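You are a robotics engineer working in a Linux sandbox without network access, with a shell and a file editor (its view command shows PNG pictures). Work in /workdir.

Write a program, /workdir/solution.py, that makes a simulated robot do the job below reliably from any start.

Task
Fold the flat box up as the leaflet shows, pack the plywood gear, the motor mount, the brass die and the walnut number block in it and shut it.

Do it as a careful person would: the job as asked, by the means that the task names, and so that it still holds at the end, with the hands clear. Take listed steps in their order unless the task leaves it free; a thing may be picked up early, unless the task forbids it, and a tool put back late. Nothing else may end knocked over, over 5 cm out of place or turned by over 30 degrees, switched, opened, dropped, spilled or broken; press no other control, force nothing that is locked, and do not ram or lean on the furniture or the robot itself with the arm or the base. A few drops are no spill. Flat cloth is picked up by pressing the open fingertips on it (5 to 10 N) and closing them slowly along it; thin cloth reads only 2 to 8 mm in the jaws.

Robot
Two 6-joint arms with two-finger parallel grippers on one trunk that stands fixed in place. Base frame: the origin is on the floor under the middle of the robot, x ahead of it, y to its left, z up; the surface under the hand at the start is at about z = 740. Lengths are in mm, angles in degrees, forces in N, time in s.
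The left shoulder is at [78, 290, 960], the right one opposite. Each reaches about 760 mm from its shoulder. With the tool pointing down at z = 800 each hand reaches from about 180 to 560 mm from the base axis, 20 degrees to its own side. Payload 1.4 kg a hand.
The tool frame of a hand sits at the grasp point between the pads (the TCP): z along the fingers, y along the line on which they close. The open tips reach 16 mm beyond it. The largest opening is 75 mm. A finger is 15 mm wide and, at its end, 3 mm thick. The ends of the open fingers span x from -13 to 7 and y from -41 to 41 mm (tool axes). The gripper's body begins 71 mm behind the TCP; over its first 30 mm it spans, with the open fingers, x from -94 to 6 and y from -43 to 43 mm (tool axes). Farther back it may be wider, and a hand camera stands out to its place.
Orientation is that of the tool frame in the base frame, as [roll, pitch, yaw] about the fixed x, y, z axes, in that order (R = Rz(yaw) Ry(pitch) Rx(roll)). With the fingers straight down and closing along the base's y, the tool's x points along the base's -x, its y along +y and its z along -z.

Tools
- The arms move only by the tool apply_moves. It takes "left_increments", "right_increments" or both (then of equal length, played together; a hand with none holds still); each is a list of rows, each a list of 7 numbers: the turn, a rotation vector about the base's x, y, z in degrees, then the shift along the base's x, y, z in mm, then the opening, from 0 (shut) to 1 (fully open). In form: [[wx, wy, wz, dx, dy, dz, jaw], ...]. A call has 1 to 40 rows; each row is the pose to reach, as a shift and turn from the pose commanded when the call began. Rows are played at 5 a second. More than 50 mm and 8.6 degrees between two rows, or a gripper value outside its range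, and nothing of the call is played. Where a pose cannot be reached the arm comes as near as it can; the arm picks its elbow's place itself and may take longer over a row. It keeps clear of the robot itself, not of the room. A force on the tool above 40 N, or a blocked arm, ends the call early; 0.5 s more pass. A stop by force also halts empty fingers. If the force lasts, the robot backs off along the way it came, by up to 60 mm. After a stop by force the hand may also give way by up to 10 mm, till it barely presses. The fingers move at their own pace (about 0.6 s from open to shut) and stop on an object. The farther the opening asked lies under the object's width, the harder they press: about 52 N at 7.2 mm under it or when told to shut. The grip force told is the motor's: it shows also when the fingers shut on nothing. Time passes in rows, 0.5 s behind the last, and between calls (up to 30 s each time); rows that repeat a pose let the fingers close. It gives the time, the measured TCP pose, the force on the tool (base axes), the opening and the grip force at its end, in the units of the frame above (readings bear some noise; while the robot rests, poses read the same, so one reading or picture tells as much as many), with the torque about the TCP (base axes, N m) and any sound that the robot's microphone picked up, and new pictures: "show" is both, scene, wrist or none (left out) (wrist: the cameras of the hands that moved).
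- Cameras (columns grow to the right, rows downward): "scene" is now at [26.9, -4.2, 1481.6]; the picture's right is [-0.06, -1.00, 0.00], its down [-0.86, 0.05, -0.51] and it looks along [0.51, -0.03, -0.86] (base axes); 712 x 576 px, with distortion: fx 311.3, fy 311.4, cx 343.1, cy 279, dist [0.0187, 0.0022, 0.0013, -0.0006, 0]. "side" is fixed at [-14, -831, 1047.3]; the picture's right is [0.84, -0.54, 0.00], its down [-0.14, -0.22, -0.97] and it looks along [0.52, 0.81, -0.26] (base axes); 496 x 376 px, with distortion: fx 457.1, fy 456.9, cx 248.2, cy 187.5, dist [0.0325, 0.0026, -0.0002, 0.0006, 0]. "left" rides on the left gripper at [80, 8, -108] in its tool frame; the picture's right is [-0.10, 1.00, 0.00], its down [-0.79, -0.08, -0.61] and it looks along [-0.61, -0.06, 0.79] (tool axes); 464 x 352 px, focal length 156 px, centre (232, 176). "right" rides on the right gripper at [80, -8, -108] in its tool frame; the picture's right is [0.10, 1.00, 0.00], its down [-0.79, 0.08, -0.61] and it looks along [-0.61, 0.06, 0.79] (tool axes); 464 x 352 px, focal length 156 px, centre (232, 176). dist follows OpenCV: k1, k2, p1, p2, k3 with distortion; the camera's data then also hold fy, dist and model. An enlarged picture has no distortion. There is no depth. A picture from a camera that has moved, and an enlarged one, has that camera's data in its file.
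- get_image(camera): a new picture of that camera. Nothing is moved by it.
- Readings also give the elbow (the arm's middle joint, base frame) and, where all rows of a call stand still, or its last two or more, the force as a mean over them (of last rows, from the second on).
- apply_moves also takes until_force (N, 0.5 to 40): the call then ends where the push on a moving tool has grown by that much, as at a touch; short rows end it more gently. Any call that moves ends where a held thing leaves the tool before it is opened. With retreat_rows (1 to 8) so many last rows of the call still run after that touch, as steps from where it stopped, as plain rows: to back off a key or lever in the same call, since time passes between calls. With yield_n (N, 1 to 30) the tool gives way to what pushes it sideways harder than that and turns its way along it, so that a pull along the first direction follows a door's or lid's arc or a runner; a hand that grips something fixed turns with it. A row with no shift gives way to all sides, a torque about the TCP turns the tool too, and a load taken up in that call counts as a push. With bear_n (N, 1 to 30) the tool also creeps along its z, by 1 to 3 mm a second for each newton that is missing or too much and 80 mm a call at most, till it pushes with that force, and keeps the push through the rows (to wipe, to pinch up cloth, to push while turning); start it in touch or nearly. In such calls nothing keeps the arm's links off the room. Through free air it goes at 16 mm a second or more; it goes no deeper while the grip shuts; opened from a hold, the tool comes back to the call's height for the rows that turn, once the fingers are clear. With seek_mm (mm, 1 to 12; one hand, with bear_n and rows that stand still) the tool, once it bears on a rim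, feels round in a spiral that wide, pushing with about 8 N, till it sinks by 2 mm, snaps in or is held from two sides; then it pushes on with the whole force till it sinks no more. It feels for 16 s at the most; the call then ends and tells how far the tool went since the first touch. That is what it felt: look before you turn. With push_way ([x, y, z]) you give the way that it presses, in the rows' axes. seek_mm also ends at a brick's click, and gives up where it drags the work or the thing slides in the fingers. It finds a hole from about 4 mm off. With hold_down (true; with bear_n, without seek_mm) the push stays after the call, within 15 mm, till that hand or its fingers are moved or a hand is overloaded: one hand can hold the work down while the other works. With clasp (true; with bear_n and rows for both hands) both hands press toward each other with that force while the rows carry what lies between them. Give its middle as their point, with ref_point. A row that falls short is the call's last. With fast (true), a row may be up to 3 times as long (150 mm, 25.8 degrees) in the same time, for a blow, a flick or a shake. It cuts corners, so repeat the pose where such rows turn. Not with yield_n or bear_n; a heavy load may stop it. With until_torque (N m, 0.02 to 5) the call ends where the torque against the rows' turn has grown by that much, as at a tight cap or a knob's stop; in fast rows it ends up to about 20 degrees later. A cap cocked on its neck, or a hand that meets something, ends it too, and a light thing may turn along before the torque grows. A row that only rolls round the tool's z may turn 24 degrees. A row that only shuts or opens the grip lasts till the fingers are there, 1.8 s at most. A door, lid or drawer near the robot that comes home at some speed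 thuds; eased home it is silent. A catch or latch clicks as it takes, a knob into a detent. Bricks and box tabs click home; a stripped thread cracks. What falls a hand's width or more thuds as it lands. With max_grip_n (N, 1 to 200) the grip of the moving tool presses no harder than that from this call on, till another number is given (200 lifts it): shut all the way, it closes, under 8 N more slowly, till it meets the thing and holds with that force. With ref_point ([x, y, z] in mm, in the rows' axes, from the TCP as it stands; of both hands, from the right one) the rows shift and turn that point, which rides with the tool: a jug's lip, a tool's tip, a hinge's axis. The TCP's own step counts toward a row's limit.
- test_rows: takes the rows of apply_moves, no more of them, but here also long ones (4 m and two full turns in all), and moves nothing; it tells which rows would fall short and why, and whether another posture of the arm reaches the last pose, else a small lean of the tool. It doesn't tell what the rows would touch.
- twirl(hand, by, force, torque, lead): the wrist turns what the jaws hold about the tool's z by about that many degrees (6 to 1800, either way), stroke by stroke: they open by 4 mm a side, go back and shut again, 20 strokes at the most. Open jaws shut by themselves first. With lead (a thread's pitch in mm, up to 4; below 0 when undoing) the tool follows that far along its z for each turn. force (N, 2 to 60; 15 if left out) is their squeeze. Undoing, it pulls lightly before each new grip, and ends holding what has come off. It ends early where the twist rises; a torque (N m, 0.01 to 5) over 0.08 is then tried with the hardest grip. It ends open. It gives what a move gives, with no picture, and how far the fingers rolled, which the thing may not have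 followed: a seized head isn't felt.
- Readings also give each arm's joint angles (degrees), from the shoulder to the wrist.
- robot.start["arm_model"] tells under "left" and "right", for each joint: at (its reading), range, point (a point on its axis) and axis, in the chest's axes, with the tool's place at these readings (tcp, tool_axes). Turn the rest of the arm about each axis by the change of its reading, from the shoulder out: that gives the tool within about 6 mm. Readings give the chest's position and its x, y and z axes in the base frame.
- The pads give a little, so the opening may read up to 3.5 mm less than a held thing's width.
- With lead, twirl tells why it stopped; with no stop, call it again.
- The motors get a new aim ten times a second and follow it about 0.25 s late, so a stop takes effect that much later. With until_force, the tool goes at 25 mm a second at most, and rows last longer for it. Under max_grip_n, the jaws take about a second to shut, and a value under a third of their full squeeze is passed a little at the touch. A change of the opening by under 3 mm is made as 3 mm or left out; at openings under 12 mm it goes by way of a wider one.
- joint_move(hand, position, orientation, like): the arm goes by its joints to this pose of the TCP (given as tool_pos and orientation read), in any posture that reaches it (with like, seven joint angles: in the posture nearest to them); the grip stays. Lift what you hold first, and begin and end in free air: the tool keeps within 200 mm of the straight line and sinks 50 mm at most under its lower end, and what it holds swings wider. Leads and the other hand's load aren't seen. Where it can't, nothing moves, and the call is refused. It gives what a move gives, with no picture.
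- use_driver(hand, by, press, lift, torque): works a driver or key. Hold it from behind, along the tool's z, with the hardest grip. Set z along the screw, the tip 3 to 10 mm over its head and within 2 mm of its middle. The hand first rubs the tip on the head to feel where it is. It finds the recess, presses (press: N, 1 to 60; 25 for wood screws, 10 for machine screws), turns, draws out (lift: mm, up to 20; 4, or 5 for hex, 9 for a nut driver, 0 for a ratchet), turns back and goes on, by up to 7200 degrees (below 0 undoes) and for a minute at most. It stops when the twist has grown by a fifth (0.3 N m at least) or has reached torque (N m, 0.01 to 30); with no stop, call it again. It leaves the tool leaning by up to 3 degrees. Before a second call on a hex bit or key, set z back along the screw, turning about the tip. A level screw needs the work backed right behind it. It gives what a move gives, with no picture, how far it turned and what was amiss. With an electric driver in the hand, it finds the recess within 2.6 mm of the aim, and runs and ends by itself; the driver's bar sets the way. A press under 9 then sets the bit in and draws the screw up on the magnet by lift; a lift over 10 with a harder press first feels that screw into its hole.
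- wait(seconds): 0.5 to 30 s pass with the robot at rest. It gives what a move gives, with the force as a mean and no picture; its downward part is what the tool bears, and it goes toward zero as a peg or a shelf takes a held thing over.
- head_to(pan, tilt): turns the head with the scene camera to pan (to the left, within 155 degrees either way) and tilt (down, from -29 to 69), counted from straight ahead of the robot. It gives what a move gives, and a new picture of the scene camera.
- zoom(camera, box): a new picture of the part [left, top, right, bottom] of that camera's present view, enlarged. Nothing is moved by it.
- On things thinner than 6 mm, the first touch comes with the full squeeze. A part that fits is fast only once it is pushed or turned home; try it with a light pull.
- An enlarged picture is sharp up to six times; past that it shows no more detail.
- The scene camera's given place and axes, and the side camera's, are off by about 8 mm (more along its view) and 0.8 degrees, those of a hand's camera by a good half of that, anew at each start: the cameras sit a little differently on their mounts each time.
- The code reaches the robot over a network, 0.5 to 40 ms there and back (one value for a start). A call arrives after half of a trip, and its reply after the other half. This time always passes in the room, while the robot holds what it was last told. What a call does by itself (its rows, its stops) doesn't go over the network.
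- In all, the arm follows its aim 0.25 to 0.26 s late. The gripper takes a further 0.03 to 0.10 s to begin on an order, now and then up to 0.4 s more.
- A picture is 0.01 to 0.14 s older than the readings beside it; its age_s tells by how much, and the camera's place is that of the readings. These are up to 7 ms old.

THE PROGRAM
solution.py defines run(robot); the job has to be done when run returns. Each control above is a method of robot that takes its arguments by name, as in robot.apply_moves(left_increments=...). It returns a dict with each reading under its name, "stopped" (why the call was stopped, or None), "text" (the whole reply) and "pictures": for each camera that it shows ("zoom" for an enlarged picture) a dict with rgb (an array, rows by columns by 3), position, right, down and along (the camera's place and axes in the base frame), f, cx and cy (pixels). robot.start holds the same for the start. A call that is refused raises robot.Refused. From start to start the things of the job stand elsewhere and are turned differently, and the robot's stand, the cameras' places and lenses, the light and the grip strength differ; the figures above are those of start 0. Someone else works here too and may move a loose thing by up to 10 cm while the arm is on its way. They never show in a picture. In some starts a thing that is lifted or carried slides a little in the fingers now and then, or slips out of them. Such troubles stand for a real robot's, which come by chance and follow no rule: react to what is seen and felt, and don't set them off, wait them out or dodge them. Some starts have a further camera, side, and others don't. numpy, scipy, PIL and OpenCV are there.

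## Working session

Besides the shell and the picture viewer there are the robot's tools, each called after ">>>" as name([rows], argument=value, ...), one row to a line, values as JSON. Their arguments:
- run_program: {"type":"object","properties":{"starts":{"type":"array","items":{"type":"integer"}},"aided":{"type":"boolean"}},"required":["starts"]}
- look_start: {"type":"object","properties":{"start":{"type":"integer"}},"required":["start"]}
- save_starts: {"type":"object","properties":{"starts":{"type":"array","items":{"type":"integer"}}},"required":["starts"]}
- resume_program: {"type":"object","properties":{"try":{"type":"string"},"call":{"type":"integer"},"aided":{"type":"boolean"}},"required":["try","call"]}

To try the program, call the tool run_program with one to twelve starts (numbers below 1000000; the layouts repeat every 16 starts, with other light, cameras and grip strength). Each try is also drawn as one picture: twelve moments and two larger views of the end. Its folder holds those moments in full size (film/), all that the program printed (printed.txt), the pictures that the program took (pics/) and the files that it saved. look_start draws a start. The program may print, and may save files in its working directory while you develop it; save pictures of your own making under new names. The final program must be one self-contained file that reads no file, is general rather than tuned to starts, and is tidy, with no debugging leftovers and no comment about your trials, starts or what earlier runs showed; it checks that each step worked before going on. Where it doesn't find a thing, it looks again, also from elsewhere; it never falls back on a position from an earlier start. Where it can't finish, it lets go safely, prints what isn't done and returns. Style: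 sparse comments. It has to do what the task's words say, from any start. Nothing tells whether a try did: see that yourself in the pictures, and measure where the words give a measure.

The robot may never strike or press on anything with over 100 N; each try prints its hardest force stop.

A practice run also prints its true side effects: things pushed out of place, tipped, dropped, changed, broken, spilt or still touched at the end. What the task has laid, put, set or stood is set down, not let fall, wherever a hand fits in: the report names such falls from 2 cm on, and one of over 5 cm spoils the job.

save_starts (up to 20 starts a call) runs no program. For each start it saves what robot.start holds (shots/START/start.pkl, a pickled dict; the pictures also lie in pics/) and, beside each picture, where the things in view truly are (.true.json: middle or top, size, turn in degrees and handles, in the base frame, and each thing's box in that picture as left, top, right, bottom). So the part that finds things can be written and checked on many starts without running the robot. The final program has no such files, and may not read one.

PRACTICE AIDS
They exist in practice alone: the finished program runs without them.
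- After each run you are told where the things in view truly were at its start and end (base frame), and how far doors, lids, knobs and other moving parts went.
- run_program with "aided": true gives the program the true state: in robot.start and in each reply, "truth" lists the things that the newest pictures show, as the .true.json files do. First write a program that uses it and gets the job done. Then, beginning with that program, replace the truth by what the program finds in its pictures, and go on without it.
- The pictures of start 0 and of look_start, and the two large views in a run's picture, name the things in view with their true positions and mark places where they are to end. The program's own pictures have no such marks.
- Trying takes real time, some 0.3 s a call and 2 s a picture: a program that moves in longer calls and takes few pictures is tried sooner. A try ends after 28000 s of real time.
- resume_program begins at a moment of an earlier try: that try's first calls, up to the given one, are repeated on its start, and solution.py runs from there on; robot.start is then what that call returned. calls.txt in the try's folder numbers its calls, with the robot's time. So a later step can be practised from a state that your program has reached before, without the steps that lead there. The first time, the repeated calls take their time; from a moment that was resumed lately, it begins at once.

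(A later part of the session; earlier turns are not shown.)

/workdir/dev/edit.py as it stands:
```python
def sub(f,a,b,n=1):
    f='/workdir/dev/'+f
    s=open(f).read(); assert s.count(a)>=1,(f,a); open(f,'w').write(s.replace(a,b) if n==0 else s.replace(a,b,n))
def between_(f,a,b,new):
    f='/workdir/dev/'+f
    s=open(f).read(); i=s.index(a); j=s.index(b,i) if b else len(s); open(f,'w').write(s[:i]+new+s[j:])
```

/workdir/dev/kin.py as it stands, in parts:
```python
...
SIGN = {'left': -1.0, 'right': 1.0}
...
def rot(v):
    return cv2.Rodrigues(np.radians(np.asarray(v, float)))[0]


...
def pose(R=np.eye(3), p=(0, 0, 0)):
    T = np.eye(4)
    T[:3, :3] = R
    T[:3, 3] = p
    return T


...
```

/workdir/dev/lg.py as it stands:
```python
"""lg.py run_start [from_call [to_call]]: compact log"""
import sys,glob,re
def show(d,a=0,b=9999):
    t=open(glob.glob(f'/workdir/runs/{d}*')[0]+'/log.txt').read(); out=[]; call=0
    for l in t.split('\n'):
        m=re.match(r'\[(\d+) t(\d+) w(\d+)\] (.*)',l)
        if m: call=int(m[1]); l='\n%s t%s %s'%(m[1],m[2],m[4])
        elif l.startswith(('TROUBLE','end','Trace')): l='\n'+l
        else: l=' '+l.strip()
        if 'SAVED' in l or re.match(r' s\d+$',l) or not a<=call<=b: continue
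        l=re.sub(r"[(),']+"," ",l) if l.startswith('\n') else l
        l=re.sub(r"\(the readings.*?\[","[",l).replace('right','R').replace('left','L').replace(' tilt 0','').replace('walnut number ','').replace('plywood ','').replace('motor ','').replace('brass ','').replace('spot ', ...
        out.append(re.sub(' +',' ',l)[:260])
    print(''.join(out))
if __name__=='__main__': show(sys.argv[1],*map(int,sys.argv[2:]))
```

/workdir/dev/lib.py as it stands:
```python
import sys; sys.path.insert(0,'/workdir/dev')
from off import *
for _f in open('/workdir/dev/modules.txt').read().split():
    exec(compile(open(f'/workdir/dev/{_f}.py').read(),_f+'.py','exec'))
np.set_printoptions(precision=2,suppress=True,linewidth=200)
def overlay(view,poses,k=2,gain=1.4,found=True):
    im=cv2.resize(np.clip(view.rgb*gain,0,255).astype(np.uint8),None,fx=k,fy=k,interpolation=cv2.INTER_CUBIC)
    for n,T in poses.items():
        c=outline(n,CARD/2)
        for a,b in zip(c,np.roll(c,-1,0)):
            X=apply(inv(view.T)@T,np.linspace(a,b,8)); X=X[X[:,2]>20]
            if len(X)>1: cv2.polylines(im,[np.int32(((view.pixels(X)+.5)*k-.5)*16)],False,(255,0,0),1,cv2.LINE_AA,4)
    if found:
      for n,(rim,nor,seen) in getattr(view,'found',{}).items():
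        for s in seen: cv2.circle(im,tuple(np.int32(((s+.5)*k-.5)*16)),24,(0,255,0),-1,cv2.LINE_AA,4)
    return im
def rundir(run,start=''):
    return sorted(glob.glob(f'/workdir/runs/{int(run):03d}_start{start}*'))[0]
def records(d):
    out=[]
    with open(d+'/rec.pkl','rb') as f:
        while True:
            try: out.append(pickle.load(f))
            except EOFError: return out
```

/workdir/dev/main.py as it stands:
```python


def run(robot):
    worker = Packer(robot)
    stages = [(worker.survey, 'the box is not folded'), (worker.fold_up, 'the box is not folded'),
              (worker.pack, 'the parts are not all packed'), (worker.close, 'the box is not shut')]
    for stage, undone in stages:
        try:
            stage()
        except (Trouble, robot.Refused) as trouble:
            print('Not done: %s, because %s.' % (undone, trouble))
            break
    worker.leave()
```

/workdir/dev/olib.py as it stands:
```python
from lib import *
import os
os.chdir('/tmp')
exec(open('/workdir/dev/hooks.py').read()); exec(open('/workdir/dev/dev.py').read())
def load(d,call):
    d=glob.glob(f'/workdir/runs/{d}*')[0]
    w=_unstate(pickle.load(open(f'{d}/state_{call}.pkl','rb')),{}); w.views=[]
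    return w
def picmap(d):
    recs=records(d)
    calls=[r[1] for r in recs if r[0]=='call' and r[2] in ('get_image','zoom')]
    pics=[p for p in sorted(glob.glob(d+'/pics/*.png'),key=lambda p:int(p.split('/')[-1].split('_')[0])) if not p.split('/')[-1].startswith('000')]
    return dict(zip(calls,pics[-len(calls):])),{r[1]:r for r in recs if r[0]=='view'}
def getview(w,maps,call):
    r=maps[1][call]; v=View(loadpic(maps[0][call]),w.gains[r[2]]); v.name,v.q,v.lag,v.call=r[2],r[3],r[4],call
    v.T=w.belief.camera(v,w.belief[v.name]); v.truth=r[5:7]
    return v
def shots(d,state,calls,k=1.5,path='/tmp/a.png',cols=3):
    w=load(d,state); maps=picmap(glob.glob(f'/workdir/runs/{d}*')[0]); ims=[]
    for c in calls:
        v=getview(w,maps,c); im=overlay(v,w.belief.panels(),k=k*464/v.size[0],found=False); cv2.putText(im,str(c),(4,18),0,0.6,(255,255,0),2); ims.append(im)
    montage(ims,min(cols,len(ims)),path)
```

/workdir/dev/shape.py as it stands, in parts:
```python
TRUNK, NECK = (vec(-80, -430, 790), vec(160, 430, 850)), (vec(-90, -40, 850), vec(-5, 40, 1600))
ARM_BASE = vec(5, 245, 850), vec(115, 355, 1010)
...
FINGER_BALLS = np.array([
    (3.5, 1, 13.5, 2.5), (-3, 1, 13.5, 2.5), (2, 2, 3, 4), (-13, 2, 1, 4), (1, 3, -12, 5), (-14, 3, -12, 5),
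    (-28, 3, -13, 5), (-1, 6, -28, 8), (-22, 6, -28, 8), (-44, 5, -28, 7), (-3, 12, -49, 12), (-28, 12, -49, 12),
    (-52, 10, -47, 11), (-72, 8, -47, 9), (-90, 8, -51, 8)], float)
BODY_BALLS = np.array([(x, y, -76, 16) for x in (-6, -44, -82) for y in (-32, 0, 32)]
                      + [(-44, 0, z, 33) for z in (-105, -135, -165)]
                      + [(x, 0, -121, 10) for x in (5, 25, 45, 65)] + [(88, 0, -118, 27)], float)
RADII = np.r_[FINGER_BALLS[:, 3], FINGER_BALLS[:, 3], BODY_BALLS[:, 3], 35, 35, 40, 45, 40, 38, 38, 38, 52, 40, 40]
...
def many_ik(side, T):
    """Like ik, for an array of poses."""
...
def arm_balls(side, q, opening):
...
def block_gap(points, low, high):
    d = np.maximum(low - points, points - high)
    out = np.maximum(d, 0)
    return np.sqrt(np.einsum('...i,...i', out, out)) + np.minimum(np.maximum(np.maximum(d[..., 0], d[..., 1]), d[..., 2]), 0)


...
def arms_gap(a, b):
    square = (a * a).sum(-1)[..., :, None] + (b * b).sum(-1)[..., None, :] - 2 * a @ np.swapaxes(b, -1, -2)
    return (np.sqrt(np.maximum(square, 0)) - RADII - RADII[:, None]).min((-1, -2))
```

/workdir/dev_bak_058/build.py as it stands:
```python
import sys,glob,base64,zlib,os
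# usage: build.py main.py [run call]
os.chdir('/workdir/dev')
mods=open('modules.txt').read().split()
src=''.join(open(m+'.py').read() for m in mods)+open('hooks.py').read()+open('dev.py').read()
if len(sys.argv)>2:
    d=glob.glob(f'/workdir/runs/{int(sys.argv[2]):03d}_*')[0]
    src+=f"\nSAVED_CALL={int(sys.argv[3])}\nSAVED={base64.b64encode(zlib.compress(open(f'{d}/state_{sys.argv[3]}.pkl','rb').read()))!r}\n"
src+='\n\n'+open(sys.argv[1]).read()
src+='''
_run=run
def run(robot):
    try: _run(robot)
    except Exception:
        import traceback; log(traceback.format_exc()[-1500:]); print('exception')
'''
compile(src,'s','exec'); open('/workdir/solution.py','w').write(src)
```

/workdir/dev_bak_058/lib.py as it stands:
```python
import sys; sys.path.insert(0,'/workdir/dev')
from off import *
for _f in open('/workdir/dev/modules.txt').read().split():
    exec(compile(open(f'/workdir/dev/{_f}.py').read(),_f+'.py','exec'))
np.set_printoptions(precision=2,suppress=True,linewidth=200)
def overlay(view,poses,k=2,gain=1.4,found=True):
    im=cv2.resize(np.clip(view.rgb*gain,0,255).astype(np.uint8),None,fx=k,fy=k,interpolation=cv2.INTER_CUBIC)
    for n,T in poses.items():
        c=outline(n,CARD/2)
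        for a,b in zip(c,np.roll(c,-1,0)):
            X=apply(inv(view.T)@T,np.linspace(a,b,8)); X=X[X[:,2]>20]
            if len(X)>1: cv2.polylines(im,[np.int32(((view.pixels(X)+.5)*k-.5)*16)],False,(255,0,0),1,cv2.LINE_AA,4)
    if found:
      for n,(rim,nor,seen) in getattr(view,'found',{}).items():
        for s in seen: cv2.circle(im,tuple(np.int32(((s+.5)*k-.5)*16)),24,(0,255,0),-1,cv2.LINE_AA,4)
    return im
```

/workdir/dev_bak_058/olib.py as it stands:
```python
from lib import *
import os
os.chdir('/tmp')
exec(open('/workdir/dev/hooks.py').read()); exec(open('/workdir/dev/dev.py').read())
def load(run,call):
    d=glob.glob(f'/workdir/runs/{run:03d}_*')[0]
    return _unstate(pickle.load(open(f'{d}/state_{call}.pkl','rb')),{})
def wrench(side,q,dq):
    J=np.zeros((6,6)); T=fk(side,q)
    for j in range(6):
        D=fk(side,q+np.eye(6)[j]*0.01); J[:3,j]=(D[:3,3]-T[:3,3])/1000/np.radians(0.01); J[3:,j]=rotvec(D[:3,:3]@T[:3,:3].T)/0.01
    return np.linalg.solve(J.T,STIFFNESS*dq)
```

```bash
cd /workdir/dev; python3 - <<'EOF'
from edit import *
sub('lg.py',"""        out.append(re.sub(' +',' ',l)[:260])""","""        l=re.sub(r' \\d+,-?\\d+,-?\\d+ e-?\\d+,-?\\d+,-?[0-9.]+ \\|','',l); l=re.sub(r'fit refused ','x',l); l=re.sub(r'locate (T|F)\\w+ \\[.*?\\] \\[.*?\\]',r'loc\\1',l); l=re.sub(r", '(follow|play|send|<lambda>|try_go)'",'',l).replace('; the commanded pose is now the measured one','')
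        out.append(re.sub(' +',' ',l)[:200])""")
EOF
for s in 22 21 20; do python3 lg.py 065_start$s | cut -c1-330; done | grep -v "prise side\|bend side\|sweep .*ear\|straighten"
```

```text
 locT
46 t122 surveyed 340 -132 35 e-1 -4 -1.2 | leaflet 483 -307 gear 438 108 mount 688 157 die 529 158 block 611 43 8018 -19 -637 9018 595 229
130 t323 relocate prise top  places 55s [(157, 15), (157, 15), (156, 15), (155, 15)]
131 t323 transfer gear R 7 7 False @135 R gear [432. 106.] e-4,-8,0 @143 R gear [ 566. -160.] e-5,-11,0
144 t381 transfer die L 9 -1 False @146 L die [524. 157.] e-2,-9,0 @154 L die [614. 340.] e1,-12,0
155 t401 s130 carry [400. -20.] 74.0 R 16 27 m160 g0 s+ 80/80
163 t416 s162 prise top L 6 -2 m169 g0 top 8/3! inner 0/5!
172 t436 s171 prise top L 7 -1 m177 g0 top 12/3! inner 0/10!
180 t451 s179 prise top L 6 -2 m185 g0 top 13/3! inner 1/14!
188 t468 s187 prise top L 7 -1 m193 g0 top 15/4! inner 1/17!
266 t687 s265 roll front L 9 16 x305 R locT >> 309 R hand : row 1 (row 1: the arm would meet the other arm; short by 13.0 mm and 2.0 degrees) MISHAP a pose is out of reach ['roll', 'press_home'] >> 311 L hand : row 1 (row 1: the arm would meet the other arm; short by 16.0 mm and 5.0 degrees) >> 313 L hand : row 2 (row 2: the arm
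TROUBLE there is no place where the hands can get at the [ fold_up relocate relocate ]
end 899.1 { s+ : 88 be+ : 84 fe+ : 89 back : -2 w+ : 0 front : 78 lid : 0 s- : 88 top : -4 be- : 78 w- : 0 fe- : 89 inner : 122 flap : 0} 
 locT
46 t113 surveyed 386 -143 33 e-6 -7 -1.4 | leaflet 480 -295 mount 683 173 die 731 42 6018 570 191 7018 606 111 gear 504 84 9018 -56 -686
111 t287 relocate prise top  @112 scene block no @115 scene block no @116 scene block no @117 scene block [596. 110.] e-4,-12,-1 places 71s [(138, 13), (87, 8), (87, 8), (87, 8)]
117 t300 transfer gear R 4 5 False @119 R gear [502. 82.] e-6,-11,0 @127 R gear [ 263. -472.] e-11,-3,0
128 t358 rake mount L 7 @130 L mount [682. 174.] e-2,-13,-1 @132 L mount [658. 192.] e-1,-10,-0
133 t378 s111 carry [380. 0.] 80.0 L 16  m138 g0 s+ 80/80
141 t402 s140 prise top L 7 -1 m146 g0 top 12/6! inner -0/5!
149 t421 s148 prise top L 6 -2 m154 g0 top 12/7! inner 1/12!
166 t460 s165 prise top L 5 -3 m174 g0 top 28/23! inner 10/16!
245 t688 s244 roll front L 9 19 x271 R locT x271 R m281 g0 front 91/13! top 77/74 inner 102/16! s+ 68/70 be+ 90/86!
284 t753 s283 prise flap R 11 11 m289 g1 front 92/13! top 77/73 inner 102/16! flap 25/24 s+ 71/70 be+ 90/86!
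294 t782 s293 prise flap R 15 15 m299 g0 front 92/12! top 77/73! inner 102/16! flap 39/39 be+ 90/86!
302 t802 s301 bend flap R 5 5 m307 g0 front 92/12! top 77/73! inner 102/16! flap 85/84 be+ 90/86!
310 t826 s309 prise wing- R 16 16 m315 g0 front 92/12! top 77/73! inner 102/16! be+ 90/86! w- 2/4
318 t847 s317 prise wing+ R 1 1 m323 g0 front 92/12! top 77/73! inner 102/16! be+ 90/85! w+ 12/11
326 t864 s325 prise wing+ R -2 -2 m331 g0 front 93/12! top 77/73! inner 102/16! be+ 90/85! w+ 25/24
334 t880 s333 prise wing+ R 2 2 m340 g0 front 83/12! top 77/73! inner 102/16! be+ 90/85! w+ 40/39
343 t898 s342 bend wing+ R 12 4 m349 g0 front 83/12! top 77/73! inner 102/16! be+ 90/85! w+ 72/72
352 t924 s351 bend wing+ R 12 8 m357 g0 front 83/12! top 77/73! inner 102/16! be+ 90/85! w+ 82/82
360 t949 s359 prise wing- R 16 16 m365 g0 front 83/12! top 77/73! inner 102/16! fe+ 88/85 be+ 90/85! w- 17/17
368 t967 s367 prise wing- R 16 16 m373 g1 front 83/12! top 77/73! inner 102/16! fe+ 88/85 be+ 90/85! w- 31/30
378 t988 s377 bend wing- R 12 12 m383 g0 front 83/12! top 77/73! inner 102/16! fe+ 88/84 be+ 90/85! w- 81/80
399 t1050 s398 lift back R 6 22 x411 scene x412 scene locF x411 scene m409 g0 front 85/12! top 77/73! inner 102/16! back 19/18 lid -2/-1 flap 75/73 fe+ 88/84 be+ 90/85! w- 83/80
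413 t1084 no way for [ sweep back ]
413 t1084 relocate sweep back  places 7s [(40, 2), (40, 2), (40, 2), (40, 2)]
414 t1084 transfer gear R 13 15 False @416 R gear [ 263. -474.] e-11,-5,0 @424 R gear [ 309. -559.] e-13,-5,0
425 t1118 transfer mount L -8 8 False @427 L mount [657. 190.] e-2,-14,-0 @435 L mount [450. 167.] e-1,-10,-2
436 t1142 rake die L -7 @438 L die [733. 48.] e-6,-8,0 @440 L die [715. 66.] e-7,-9,0
441 t1155 s413 carry [380. -80.] 68.0 R 16 26 x447 R locT x447 R x451 R locT x451 R m446 g1 front 85/12! top 77/72! inner 102/16! back 6/18! lid 10/-1! s+ 79/79 fe+ 88/84 be+ 2/85! w- 84/80
TROUBLE there is no place where the hands can get at the [ fold_up relocate relocate ]
end 1267.3 { back : 18 s- : 71 s+ : 79 be- : 83 be+ : 85 front : 12 fe+ : 84 lid : -1 top : 72 fe- : 86 w- : 80 flap : 73 w+ : 81 inner : 16} 
 locT
46 t117 surveyed 264 -171 50 e1 -1 -0.4 | leaflet 471 -475 gear 624 -116 mount 545 -4 die 555 -231 block 716 -5 8018 -68 -769 9018 527 88
76 t194 rake block L -3 @78 L block [706. -11.] e-9,-10,-5 MISHAP the block has been moved ['rake', 'close_in'] m80 g0
83 t235 rake block R 1 @86 R block [714. -2.] e-1,-1,-1 MISHAP the block has been moved ['rake', 'close_in'] m88 g0 s- 42/41
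91 t259 rake block L 1 @94 L block [709. -12.] e-6,-11,-5 MISHAP the block has been moved ['rake', 'close_in'] m96 g0
99 t282 rake block R 1 @102 R block [714. -3.] e-1,-2,-1 MISHAP the block has been moved ['rake', 'close_in'] m104 g0
107 t306 rake block L 0 @110 L block [706. -13.] e-9,-12,-3 MISHAP the block has been moved ['rake', 'close_in'] m112 g0
115 t330 rake block R 2 @118 R block [713. -3.] e-2,-2,-1 MISHAP the block has been moved ['rake', 'close_in'] m120 g0
123 t355 rake block L 2 @126 L block [708. -12.] e-7,-11,-3 MISHAP the block has been moved ['rake', 'close_in'] m128 g0
131 t377 rake block R 1 @134 R block [712. -3.] e-3,-2,-1 @136 R block [680. 16.] e1,-5,-1
137 t400 rake block L 2 @140 L block [673. 13.] e-6,-8,-3 @142 L block [648. 19.] e-4,-4,-2
143 t420 rake block R 8 @146 R block [652. 20.] e0,-3,-0 @148 R block [603. 48.] e4,-4,-2
149 t443 s75 carry [ 380. -160.] 80.0 R 15 27 x155 R locT m154 g0
199 t580 relocate prise top  places 47s [(156, 15), (156, 15), (155, 15), (153, 15)]
200 t580 transfer mount R 7 5 False @202 R mount [543. -5.] e-1,-5,-1 @210 R mount [ 265. -566.] e-1,1,-0
211 t635 s199 carry [ 380. -120.] 92.0 R 16 27 m217 g0 s+ 79/79
220 t656 s219 prise top R 5 -3 m225 g0 top 12/6! inner -0/3
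228 t675 s227 prise top R 5 -3 m233 g0 top 8/5 s+ 81/79
236 t692 s235 prise top R 6 -2 m241 g0 top 12/8! inner 0/5!
244 t708 s243 prise top R 5 -3 m249 g0 top 17/8! inner 0/7!
315 t922 s314 roll front L 9 5 >> 359 R hand : row 7 (row 7: the arm would meet the other arm; short by 5.0 mm and 0.0 degrees) MISHAP a pose is out of reach ['roll', 'unpin'] x365 L locT x365 L x370 L locT x370 L x374 L x375 scene locF x374 L x377 L x378 scene locF x377 L settle for ('front', 'top', 'inner') m364 g3 front 15/90
379 t1025 no way for [ roll front ]
379 t1025 relocate roll front  places 71s [(30, 1), (30, 1), (30, 1), (30, 1)]
380 t1025 s379 carry [ 380. -160.] 80.0 R 16  x383 R x384 scene locF x383 R x388 R x389 scene locF x388 R x390 scene x391 scene locF x390 scene x393 R x394 scene locF x393 R x396 R x397 scene locF x396 R >> 398 the R forearm leant on something, up to 10 N >> 398 stop r 6 (R hand): the arm was blocked
TROUBLE stop r 6 R hand : the arm was blocked [ fold_up relocate relocate attempt attempt measure measure glance try_go play send send ]
end 1107.8 { fe+ : 90 inner : 120 top : 58 front : 90 s+ : 88 s- : 88 be- : 85 back : -1 fe- : 90 w- : 0 lid : -1 flap : 0 be+ : -36 w+ : 0} 
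```

```bash
cd /workdir/dev; cat calls.py; python3 calls.py 065_start21 245 281 | cut -c1-200
```

```text
from olib import *
def show(d,a,b,tipframe=True):
    d=glob.glob(f'/workdir/runs/{d}*')[0]
    states=sorted(int(re.findall(r'(\d+).pkl',f)[0]) for f in glob.glob(d+'/state_*.pkl'))
    w=load(d.split('/')[-1],min([s for s in states if s>=b] or states[-1:]))
    box=None
    for r in records(d):
        if r[0]=='view' and r[1]<=b and r[6] is not None: box=r[6]
        if r[0]!='call' or not a<=r[1]<=b: continue
        _,n,name,k,rep,before=r
        if name!='apply_moves': 
            if name not in('get_image','zoom'): print(n,name)
            continue
        for side in SIGN:
            rows=k.get(side+'_increments')
            if not rows: continue
            q=np.delete(np.array(rep[side+'_joint angles']),2)
            last=np.array(rows[-1]); C=pose(rot(last[:3])@before[side][:3,:3],before[side][:3,3]+last[3:6])
            lag=q-ik(side,C)[0]
            T=inv(box_pose(*box))@true_tool(side,w.belief[side],q,lag)
            wd=rep[side+'_gripper_width']
            tips=apply(T,[(0,wd/2,16),(0,-wd/2,16)])
            print(n,side[0],len(rows),'w%.0f/%.0f'%(wd,75*last[6]),'g%.0f'%rep[side+'_grip_force'],'tips',np.round(tips).astype(int).tolist(),'z',np.round(T[:3,2],2),'F',np.round(rep[side+'_contact_force']).astype(int),'lag',np.round(lag,1),'q',np.round(q).astype(int), (rep['stopped'] or '')[:30])
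if __name__=='__main__': show(sys.argv[1],int(sys.argv[2]),int(sys.argv[3]))
246 r 17 w0/0 g41 tips [[-56, -1, 87], [-56, -1, 87]] z [ 0.2  0.1 -1. ] F [ 4  3 -1] lag [ 0.5  1.9 -1.   0.8  1.1 -1.2] q [30 37 88 50 73 16] 
248 r 10 w0/0 g41 tips [[-58, 3, -3], [-58, 3, -3]] z [ 0.2  0.1 -1. ] F [ 1  0 22] lag [ 0.4 -6.4 -3.3  2.  -4.9  0.6] q [30 47 94 34 73 17] 
249 l 10 w0/0 g41 tips [[201, 14, 76], [201, 14, 76]] z [-0.7 -0.4 -0.6] F [0 0 1] lag [ 0.5 -0.9 -0.6  1.4  1.7 -0.8] q [ -9  26 126  12  37   2] 
251 l 7 w0/0 g41 tips [[177, 14, 6], [177, 14, 6]] z [-0.7 -0.4 -0.6] F [0 1 1] lag [-0.3 -0.9 -0.5  1.5 -1.1 -0.7] q [ -5  39 130 -10  38   8] 
252 l 3 w0/0 g41 tips [[155, 13, 4], [155, 13, 4]] z [-0.7 -0.4 -0.6] F [ 1  1 -2] lag [-0.4  1.7 -0.7  1.4 -0.9 -1. ] q [ -1  39 132 -17  40  14] 
253 l 4 w0/0 g41 tips [[152, 12, 36], [152, 12, 36]] z [-0.7 -0.4 -0.6] F [ 2  1 -3] lag [-0.4  1.4 -0.2 -1.9  0.4 -0.8] q [  0  31 134 -12  42  15] 
254 l 3 w0/0 g41 tips [[138, 12, 56], [138, 12, 56]] z [-0.7 -0.4 -0.7] F [ 3  1 -3] lag [-1.   1.6 -0.5 -1.3  0.1 -1.8] q [  5  25 134  -7  47  17] 
255 l 3 w8/8 g0 tips [[121, 13, 70], [114, 14, 75]] z [-0.6 -0.4 -0.7] F [ 0  1 -2] lag [-0.8  1.   1.2 -1.4 -0.1 -1.4] q [ 11  19 133  -2  55  19] 
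256 l 2 w20/20 g1 tips [[109, 14, 72], [92, 15, 82]] z [-0.5 -0.4 -0.8] F [ 0  2 -1] lag [-0.9  1.1  1.4 -1.4 -0.6 -1.3] q [ 18  16 130   3  65  21] 
257 l 2 w32/32 g1 tips [[100, 15, 70], [70, 15, 83]] z [-0.4 -0.4 -0.8] F [-3  5  2] lag [-0.8 -1.3  1.3 -0.7 -0.  -1.5] q [ 24  16 128   7  74  23] 
258 l 2 w43/42 g1 tips [[91, 14, 63], [50, 15, 76]] z [-0.3 -0.4 -0.9] F [-3  4  1] lag [-0.8 -1.4  1.6 -0.7  0.5 -1.6] q [ 30  18 124  10  82  25] 
259 l 1 w48/48 g1 tips [[90, 15, 58], [43, 15, 70]] z [-0.2 -0.4 -0.9] F [-3  4  2] lag [-0.7 -1.5  1.7 -0.7  0.7 -1.3] q [ 32  20 122  11  87  26] 
260 l 2 w51/50 g0 tips [[88, 15, 50], [37, 16, 59]] z [-0.2 -0.4 -0.9] F [-2  4  1] lag [-0.6 -1.3  1.2  0.1  0.8 -1.1] q [ 35  22 120  13  91  27] 
261 l 1 w51/50 g1 tips [[86, 15, 44], [35, 16, 50]] z [-0.1 -0.4 -0.9] F [-2  3  2] lag [-0.7 -1.3  1.3 -0.1  0.2 -1.3] q [ 36  25 118  14  94  27] 
262 l 1 w46/46 g1 tips [[85, 15, 40], [39, 15, 42]] z [-0.  -0.4 -0.9] F [-2  4  3] lag [-0.5 -1.6  1.5 -0.2  0.9 -1.3] q [ 38  26 117  16  99  27] 
263 l 1 w39/39 g1 tips [[82, 14, 35], [43, 15, 35]] z [ 0.  -0.4 -0.9] F [-2  4  2] lag [-0.6 -1.7  1.3 -0.1  0.8 -1.1] q [ 39  28 115  17 102  28] 
264 l 1 w30/30 g0 tips [[78, 14, 28], [48, 15, 26]] z [ 0.  -0.4 -0.9] F [-3  3  2] lag [-0.6 -1.2  0.7  0.4  0.5 -1.2] q [ 40  30 114  18 103  28] 
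265 l 1 w20/20 g1 tips [[75, 14, 24], [55, 15, 23]] z [ 0.  -0.4 -0.9] F [0 1 4] lag [-0.  -1.6 -0.5  1.9  2.3  0. ] q [ 40  30 115  16 103  26] 
266 l 1 w9/9 g1 tips [[70, 14, 21], [62, 15, 21]] z [ 0.  -0.4 -0.9] F [ 2 -1  3] lag [ 0.1  0.8 -0.9  2.   1.9  0.1] q [ 39  30 116  14 101  26] 
267 l 6 w13/13 g0 tips [[74, 26, 33], [61, 26, 33]] z [ 0.  -0.5 -0.9] F [ 4 -1  1] lag [-0.8  0.5 -1.5 -1.5  0.7 -0.9] q [ 41  25 123  10 105  29] 
268 l 3 w10/10 g1 tips [[73, 25, 33], [63, 25, 33]] z [ 0.  -0.5 -0.9] F [ 4 -1  2] lag [-0.7  0.5 -1.5 -1.6  1.2 -0.6] q [ 41  25 123  10 105  30] 
269 r 9 w0/0 g42 tips [[-54, -3, 91], [-54, -3, 91]] z [ 0.3  0.1 -0.9] F [-1  0 -2] lag [-0.1  1.6  1.1 -1.2 -0.3 -0.4] q [29 37 88 49 72 17] 
270 r 21 w0/0 g42 tips [[67, -64, 79], [67, -64, 79]] z [ 0.2  0.1 -1. ] F [-1 -1  0] lag [-0.3 -1.3 -0.7 -0.8 -1.  -1.1] q [ 34  53  63  55  76 109] 
273 r 3 w0/0 g42 tips [[65, -64, 55], [65, -64, 55]] z [ 0.2  0.1 -1. ] F [1 0 1] lag [-0.6 -1.1 -1.1  1.  -0.8  0.9] q [ 34  54  66  51  76 108] 
274 r 4 w0/0 g42 tips [[62, -53, 44], [62, -53, 44]] z [ 0.2  0.1 -1. ] F [-2 -2 11] lag [-0.1 -4.6 -1.8 -1.3 -4.4  0.7] q [ 35  55  68  50  76 108] 
275 r 3 w0/0 g42 tips [[61, -52, 41], [61, -52, 41]] z [ 0.2  0.1 -1. ] F [-2 -2 19] lag [-0.1 -7.  -3.5 -2.4 -7.1  0.7] q [ 35  55  68  51  76 108] 
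276 r 3 w0/0 g41 tips [[60, -50, 39], [60, -50, 39]] z [ 0.2  0.1 -1. ] F [-1  0 23] lag [-0.1 -8.5 -4.2 -3.2 -8.6  0.8] q [ 35  55  68  51  76 108] 
277 r 3 w0/0 g42 tips [[59, -50, 37], [59, -50, 37]] z [ 0.2  0.1 -1. ] F [-2 -1 26] lag [-0.1 -9.3 -5.  -3.7 -9.8  0.8] q [ 35  56  68  51  76 108] 
278 r 3 w0/0 g41 tips [[58, -49, 32], [58, -49, 32]] z [ 0.2  0.1 -1. ] F [ 0 -2 27] lag [ -0.1  -9.4  -5.4  -4.1 -10.4   0.8] q [ 35  56  68  51  76 108] 
279 r 3 w0/0 g41 tips [[58, -48, 32], [58, -48, 32]] z [ 0.2  0.1 -1. ] F [-2 -1 27] lag [ -0.1  -9.4  -5.4  -4.1 -10.5   0.8] q [ 35  56  68  51  76 108] 
280 r 9 w0/0 g41 tips [[66, -61, 98], [66, -61, 98]] z [ 0.2  0.1 -1. ] F [ 0 -1 -2] lag [-0.3  1.9  1.8 -1.3 -0.9  0.3] q [ 34  51  62  58  76 107] 
281 l 7 w25/25 g0 tips [[87, 43, 92], [62, 43, 90]] z [ 0.  -0.4 -0.9] F [ 0  0 -2] lag [-0.3  1.1  1.3 -1.6  0.4 -0.5] q [ 41  16 118  28 104  30] 
```

```bash
cd /workdir/dev; cat olib.py | head -50; cat > t3.py <<'EOF'
from olib import *
for d in sorted(glob.glob('/workdir/runs/06[35]_start*')):
    out=[]
    for r in records(d):
        if r[0]!='call' or r[2]!='apply_moves': continue
        _,n,name,k,rep,before=r
        C={};B={};M={}
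        for side in SIGN:
            rows=k.get(side+'_increments') or [[0]*6+[rep[side+'_gripper_width']/75]]
            Ts=np.array([pose(rot(x[:3])@before[side][:3,:3],before[side][:3,3]+x[3:6]) for x in rows])
            B[side]=arm_balls(side,many_ik(side,Ts),75*np.array(rows)[:,6])
            M[side]=arm_balls(side,np.delete(np.array(rep[side+'_joint angles']),2),rep[side+'_gripper_width'])
        g=arms_gap(B['left'],B['right'])
        flagged='meet the other arm' in rep['text']
        if flagged or g.min()<12:
            i=g.argmin(); a,b=[B[s][min(i,len(B[s])-1)] for s in SIGN]
            D=np.linalg.norm(a[:,None]-b[None],axis=-1)-RADII-RADII[:,None]; ij=np.unravel_index(D.argmin(),D.shape)
            out.append('%d%s c%.0f m%.0f %d-%d%s'%(n,'*'*flagged,g.min(),arms_gap(M['left'],M['right']),*ij,' s'+re.findall(r'short by ([\d.]+)',rep['text'])[0] if flagged else ''))
    print(d[-11:],' | '.join(out)[:700])
print(len(FINGER_BALLS)*2,len(BODY_BALLS),len(RADII))
EOF
python3 t3.py
```

```text
from lib import *
import os
os.chdir('/tmp')
exec(open('/workdir/dev/hooks.py').read()); exec(open('/workdir/dev/dev.py').read())
def load(d,call):
    d=glob.glob(f'/workdir/runs/{d}*')[0]
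    w=_unstate(pickle.load(open(f'{d}/state_{call}.pkl','rb')),{}); w.views=[]
    return w
def picmap(d):
    recs=records(d)
    calls=[r[1] for r in recs if r[0]=='call' and r[2] in ('get_image','zoom')]
    pics=[p for p in sorted(glob.glob(d+'/pics/*.png'),key=lambda p:int(p.split('/')[-1].split('_')[0])) if not p.split('/')[-1].startswith('000')]
    return dict(zip(calls,pics[-len(calls):])),{r[1]:r for r in recs if r[0]=='view'}
def getview(w,maps,call):
    r=maps[1][call]; v=View(loadpic(maps[0][call]),w.gains[r[2]]); v.name,v.q,v.lag,v.call=r[2],r[3],r[4],call
    v.T=w.belief.camera(v,w.belief[v.name]); v.truth=r[5:7]
    return v
def shots(d,state,calls,k=1.5,path='/tmp/a.png',cols=3):
    w=load(d,state); maps=picmap(glob.glob(f'/workdir/runs/{d}*')[0]); ims=[]
    for c in calls:
        v=getview(w,maps,c); im=overlay(v,w.belief.panels(),k=k*464/v.size[0],found=False); cv2.putText(im,str(c),(4,18),0,0.6,(255,255,0),2); ims.append(im)
    montage(ims,min(cols,len(ims)),path)
063_start18 
063_start22 
063_start24 363 c10 m4 48-50 | 364 c9 m3 48-50 | 365 c9 m3 48-50 | 372 c9 m21 48-51
063_start30 
065_start18 311 c-14 m-6 48-46 | 313 c9 m24 48-46 | 316 c-15 m-6 36-30 | 317 c-9 m-7 28-30 | 318 c-12 m-7 38-44 | 319 c-12 m-7 35-46 | 320 c-9 m-8 13-44 | 321 c-6 m-8 12-44 | 322 c-6 m-8 9-44 | 323 c-15 m2 35-46 | 324 c-15 m-8 36-30 | 452 c11 m17 36-32 | 455 c11 m13 29-32 | 462 c10 m21 29-32 | 521 c9 m1 38-46 | 527 c5 m29 38-46 | 537 c10 m98 19-46 | 584* c14 m14 48-56 s4.0
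065_start20 359* c-17 m1 48-29 s5.0 | 361 c10 m2 48-37
065_start21 273 c10 m3 36-30 | 274 c-22 m-1 38-46 | 275 c-20 m-1 13-46 | 276 c-13 m-0 9-46 | 277 c-13 m1 9-46 | 278 c-12 m2 6-46 | 279 c-12 m2 6-46 | 280 c-25 m21 38-46 | 281 c8 m8 29-30
065_start22 307 c4 m-7 37-32 | 308 c-13 m-8 29-32 | 309* c-1 m-10 29-35 s13.0 | 311* c-16 m-10 36-32 s16.0 | 313* c-12 m-10 37-32 s3.0 | 315* c-12 m-9 37-32 s3.0 | 317 c3 m-9 37-32 | 318 c-10 m-11 48-32 | 325 c-5 m278 48-32
065_start24 250 c4 m11 48-46 | 251 c9 m21 48-46 | 254 c3 m-4 36-32 | 255 c-9 m-8 38-38 | 256 c-10 m-8 28-35 | 257 c-12 m-8 38-38 | 258 c-8 m-8 13-38 | 259* c-4 m-8 29-39 s6.0 | 261* c-13 m-14 37-35 s18.0 | 263 c-3 m-19 29-32 | 264* c-6 m3 48-52 s14.0 | 266 c-1 m5 29-32 | 267* c-0 m-2 48-52 s7.0 | 269* c-9 m-3 48-52 s18.0 | 271 c-1 m-2 48-52 | 272 c2 m8 29-35 | 353 c10 m15 47-46 | 357 c4 m-2 37-32 | 358 c-16 m-4 29-32 | 359 c1 m-4 28-32 | 360 c-4 m-4 48-51 | 361* c-8 m-5 48-51 s12.0 | 363* c-11 m-4 29-32 s11.0 | 365* c-5 m-4 37-32 s3.0 | 367* c-4 m-3 37-32 s3.0 | 369 c-3 m-3 37-32 | 374 c9 m271 48-32 | 453 c9 m17 36-32 | 454 c9 m12 36-32 | 457 c-0 m-10 37-32 | 458 c-17 m-12 14-35 | 459* c-13 m-12 29-39 s
065_start30 337 c3 m13 29-32 | 338 c8 m10 29-32 | 339 c7 m9 48-51 | 340 c4 m8 48-51 | 341 c3 m7 48-51 | 342 c2 m12 29-32 | 343 c6 m4 29-32 | 347 c-4 m285 29-10
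30 17 58
```

```bash
cd /workdir/dev; python3 calls.py 065_start30 485 494 | cut -c1-170; cat > t3.py <<'EOF'
from olib import *
d=glob.glob('/workdir/runs/065_start30*')[0]
w=load('065_start30',484)
for r in records(d):
    if r[0]=='call' and r[2] in('apply_moves','wait') and 488<=r[1]<=493:
        rep=r[4]; B={s:arm_balls(s,np.delete(np.array(rep[s+'_joint angles']),2),0) for s in SIGN}
        D=np.linalg.norm(B['left'][:,None]-B['right'][None],axis=-1)-RADII-RADII[:,None]; ij=np.unravel_index(D.argmin(),D.shape)
        b=B['left']
        print(r[1],'arms',D.min().round(),ij,'trunk',(block_gap(b,*TRUNK)-RADII)[47:].round(),'base',(block_gap(np.abs(b),*ARM_BASE)-RADII)[47:].round(), np.round(rep['left_joint angles']), [l for l in rep['text'].split('\n') if 'leant' in l])
print(b[47:].round())
EOF
python3 t3.py; python3 calls.py 065_start30 428 431 | cut -c1-170
```

```text
486 l 7 w0/0 g42 tips [[-17, 16, 87], [-17, 16, 87]] z [-0.3 -0.1 -0.9] F [ 4 -2  0] lag [-0.4  1.9 -0.8  0.6 -1.  -1.1] q [44 40 84 41 75 34] 
488 l 11 w0/0 g42 tips [[-13, 19, -2], [-13, 19, -2]] z [-0.3 -0.1 -0.9] F [ 0  1 22] lag [-0.3 -7.1 -3.7 -0.8 -5.5  0.7] q [45 49 90 27 76 35] 
489 r 21 w0/0 g41 tips [[-312, 19, 8], [-312, 19, 8]] z [ 0.4 -0.1 -0.9] F [1 1 2] lag [ 0.7 -0.9 -0.5  0.9  1.5 -0.9] q [-45  28 138  22  64  36] 
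491 r 30 w0/0 g41 tips [[-75, 20, 168], [-75, 20, 168]] z [ 0.3 -0.1 -0.9] F [-2 -8  0] lag [-1.6 -1.1  2.2  3.5  3.1 -1.8] q [ 17  -8 131  40  75 103] 
492 wait
493 r 17 w0/0 g41 tips [[-260, 18, 124], [-260, 18, 124]] z [ 0.4 -0.1 -0.9] F [-3  2  0] lag [ 0.5 -0.9  1.2 -1.3 -1.   1.6] q [-34   0 136  46  62  49] 
494 l 9 w0/0 g42 tips [[-19, 15, 90], [-19, 15, 90]] z [-0.3 -0.1 -0.9] F [ 0  1 -2] lag [-0.4  1.7  1.3 -1.4 -0.7 -0. ] q [44 40 83 41 76 35] 
488 arms 152.0 (np.int64(48), np.int64(35)) trunk [226. 242. 215. 200. 210. 223. 240. 261. 256. 192. 139.] base [321. 326. 312. 302. 278. 254. 233. 218. 161.  68. -11.] [45. 49.  0. 90. 27. 76. 35.] []
489 arms 258.0 (np.int64(30), np.int64(46)) trunk [225. 241. 214. 200. 210. 223. 240. 260. 256. 192. 139.] base [321. 326. 312. 302. 278. 254. 233. 218. 161.  68. -11.] [45. 49.  0. 90. 27. 76. 35.] []
491 arms 68.0 (np.int64(51), np.int64(46)) trunk [227. 243. 216. 201. 211. 224. 240. 261. 256. 192. 139.] base [323. 328. 314. 302. 278. 254. 233. 218. 161.  68. -11.] [44. 49.  0. 90. 27. 76. 35.] ['the left forearm leant on something, up to 5 N']
492 arms 66.0 (np.int64(51), np.int64(46)) trunk [227. 243. 215. 201. 211. 223. 240. 261. 256. 192. 139.] base [323. 328. 314. 302. 277. 253. 232. 218. 161.  68. -11.] [44. 49.  0. 90. 27. 76. 35.] ['the left forearm leant on something, up to 5 N']
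493 arms 237.0 (np.int64(30), np.int64(0)) trunk [227. 243. 215. 201. 211. 223. 240. 261. 256. 192. 139.] base [323. 328. 314. 302. 277. 253. 232. 218. 161.  68. -11.] [44. 49.  0. 90. 27. 76. 35.] ['the left forearm leant on something, up to 5 N']
[[ 410.  -42.  927.]
 [ 425.  -56.  933.]
 [ 391.  -23.  959.]
 [ 364.    4.  987.]
 [ 343.   24. 1021.]
 [ 322.   45. 1055.]
 [ 301.   65. 1089.]
 [ 280.   86. 1124.]
 [ 230.  134. 1150.]
 [ 174.  189. 1081.]
 [ 131.  230. 1029.]]
428 r 9 w68/69 g0 tips [[-212, -68, 43], [-212, -136, 40]] z [-0.   0.1 -1. ] F [-4  0  0] lag [ 0.6 -1.1  1.  -0.6 -0.8  0.9] q [  7  37  97  48  88 -72] 
430 r 8 w68/69 g0 tips [[-214, -69, 1], [-214, -136, -2]] z [-0.   0.1 -1. ] F [-1  0  5] lag [ 0.5 -5.9 -3.1  2.9  2.1  0.8] q [  6  43 100  41  88 -73] stopped in row 8
431 r 3 w75/75 g0 tips [[-215, -62, 2], [-214, -136, -3]] z [-0.   0.1 -1. ] F [-1  1  2] lag [ 0.   0.2  0.   0.8 -0.3  0.1] q [  6  42 100  42  88 -73] 
```

```bash
cd /workdir/dev; cat build.py; sed -n 159,207p vision.py
```

```text
import sys,glob,base64,zlib,os
# usage: build.py main.py [run call] ; build.py final
os.chdir('/workdir/dev')
src=''.join(open(m+'.py').read() for m in open('modules.txt').read().split())
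if sys.argv[1]=='final':
    src+=open('main.py').read()
else:
    src+=open('hooks.py').read()+open('dev.py').read()
    if len(sys.argv)>2:
        d=glob.glob(f'/workdir/runs/{sys.argv[2]}*')[0]
        src+=f"\nSAVED_CALL={int(sys.argv[3])}\nSAVED={base64.b64encode(zlib.compress(open(f'{d}/state_{sys.argv[3]}.pkl','rb').read()))!r}\n"
    src+='\n\n'+open(sys.argv[1]).read()
    src+='''
_run=run
def run(robot):
    try: _run(robot)
    except Exception:
        log(traceback.format_exc()[-1200:]); print('exception')
'''
compile(src,'s','exec'); open('/workdir/solution.py','w').write(src)
def rim_evidence(view, poses, names):
    """What a picture says of each point on these panels' rims [shape, point]: above 0 for it, below 0 against it."""
    points, along = rim_points(poses, names)
    eye = view.T[:3, 3]
    distance = np.linalg.norm(points - eye, axis=-1)
    across = np.cross(points - eye, along)
    length = np.linalg.norm(across, axis=-1)
    across /= length[..., None] + 1e-9
    off = across * (3 + 1.6 * distance / view.f[0])[..., None]
    probes = np.stack([points - off, points, points + off])
    depth = np.minimum(nearest_card(poses, eye, probes), 9)
    covered, depth = depth[::2] < 9, (depth - 1) * distance
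    px = view.project(probes)
    card, table = view.sample(view.card, px) > 0.5, view.sample(view.table, px) > 0.5
    shown = (depth[1] > -5) & (np.abs(depth[0] + depth[2]) > 2.5) & (length > 0.35 * distance) & view.inside(px).all(0)
    wrong = np.where(covered, table[::2], card[::2]).any(0)
    veiled = (covered & ~card[::2]).any(0) | ~card.any(0)
    tangent = view.project(points + along) - px[1]
    tangent /= np.linalg.norm(tangent, axis=-1)[..., None] + 1e-9
    slopes = view.sample(view.slopes, view.project(np.stack([points + k * across for k in (-1.4, 0, 1.4)])))
    slopes = slopes.reshape(slopes.shape[:-1] + (2, 2))
    lengthwise = slopes[..., 0] * tangent[..., None, 0] + slopes[..., 1] * tangent[..., None, 1]
    crosswise = slopes[..., 0] * tangent[..., None, 1] - slopes[..., 1] * tangent[..., None, 0]
    edge = np.maximum(np.abs(crosswise) - 2 * np.abs(lengthwise), 0).sum(-1).mean(0)
    value = edge / (edge + 0.07) * 1.5 - 0.35 + 0.3 * (~covered & table[::2]).any(0)
    facing = np.concatenate([np.abs(seen_from(poses[name], eye[None])[..., 2]) + np.zeros((len(points), len(RIMS[name][0]))) for name in names], 1)
    value = np.minimum(value, value * np.clip(5 * facing / distance, 0.3, 1))  # a panel seen edge-on shares its edge with others
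    return shown * np.where(wrong, -1, np.where(veiled, 0, value))


def find_box(view, angles, near):
    """The box's place and heading in a wide view, and how well it fits. Its walls are taken to look as they would from near."""
    cell, eye = 5.0, view.T[:3, 3]
    grid = plan_grid((400, 0), (750, 950), cell, FLOOR_Z)
    px = view.project(grid)
    card = view.sample(view.card, px)
    votes = card - view.sample(view.table, px) - 0.15 * (1 - card)
    best = (-np.inf,)
    for heading in range(-180, 180, 3):
        shape = np.zeros((161, 161), np.uint8)
        for name, T in panel_poses(box_pose(*near, heading), angles).items():
            rays = apply(T, outline(name)) - eye
            corners = (eye + rays * (FLOOR_Z - eye[2]) / rays[:, 2:])[:, :2] - near
            cv2.fillPoly(shape, [np.int32((corners[:, ::-1] / cell + 80) * 16)], 1, shift=4)
        template = 2.0 * shape - cv2.dilate(shape, np.ones((11, 11), np.uint8))
        score = cv2.matchTemplate(np.float32(votes), np.float32(template), cv2.TM_CCORR)
        i, j = np.unravel_index(score.argmax(), score.shape)
        best = max(best, (score[i, j] / shape.sum(), *grid[i + 80, j + 80, :2], heading))
    return vec(*best[1:]), best[0]
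```

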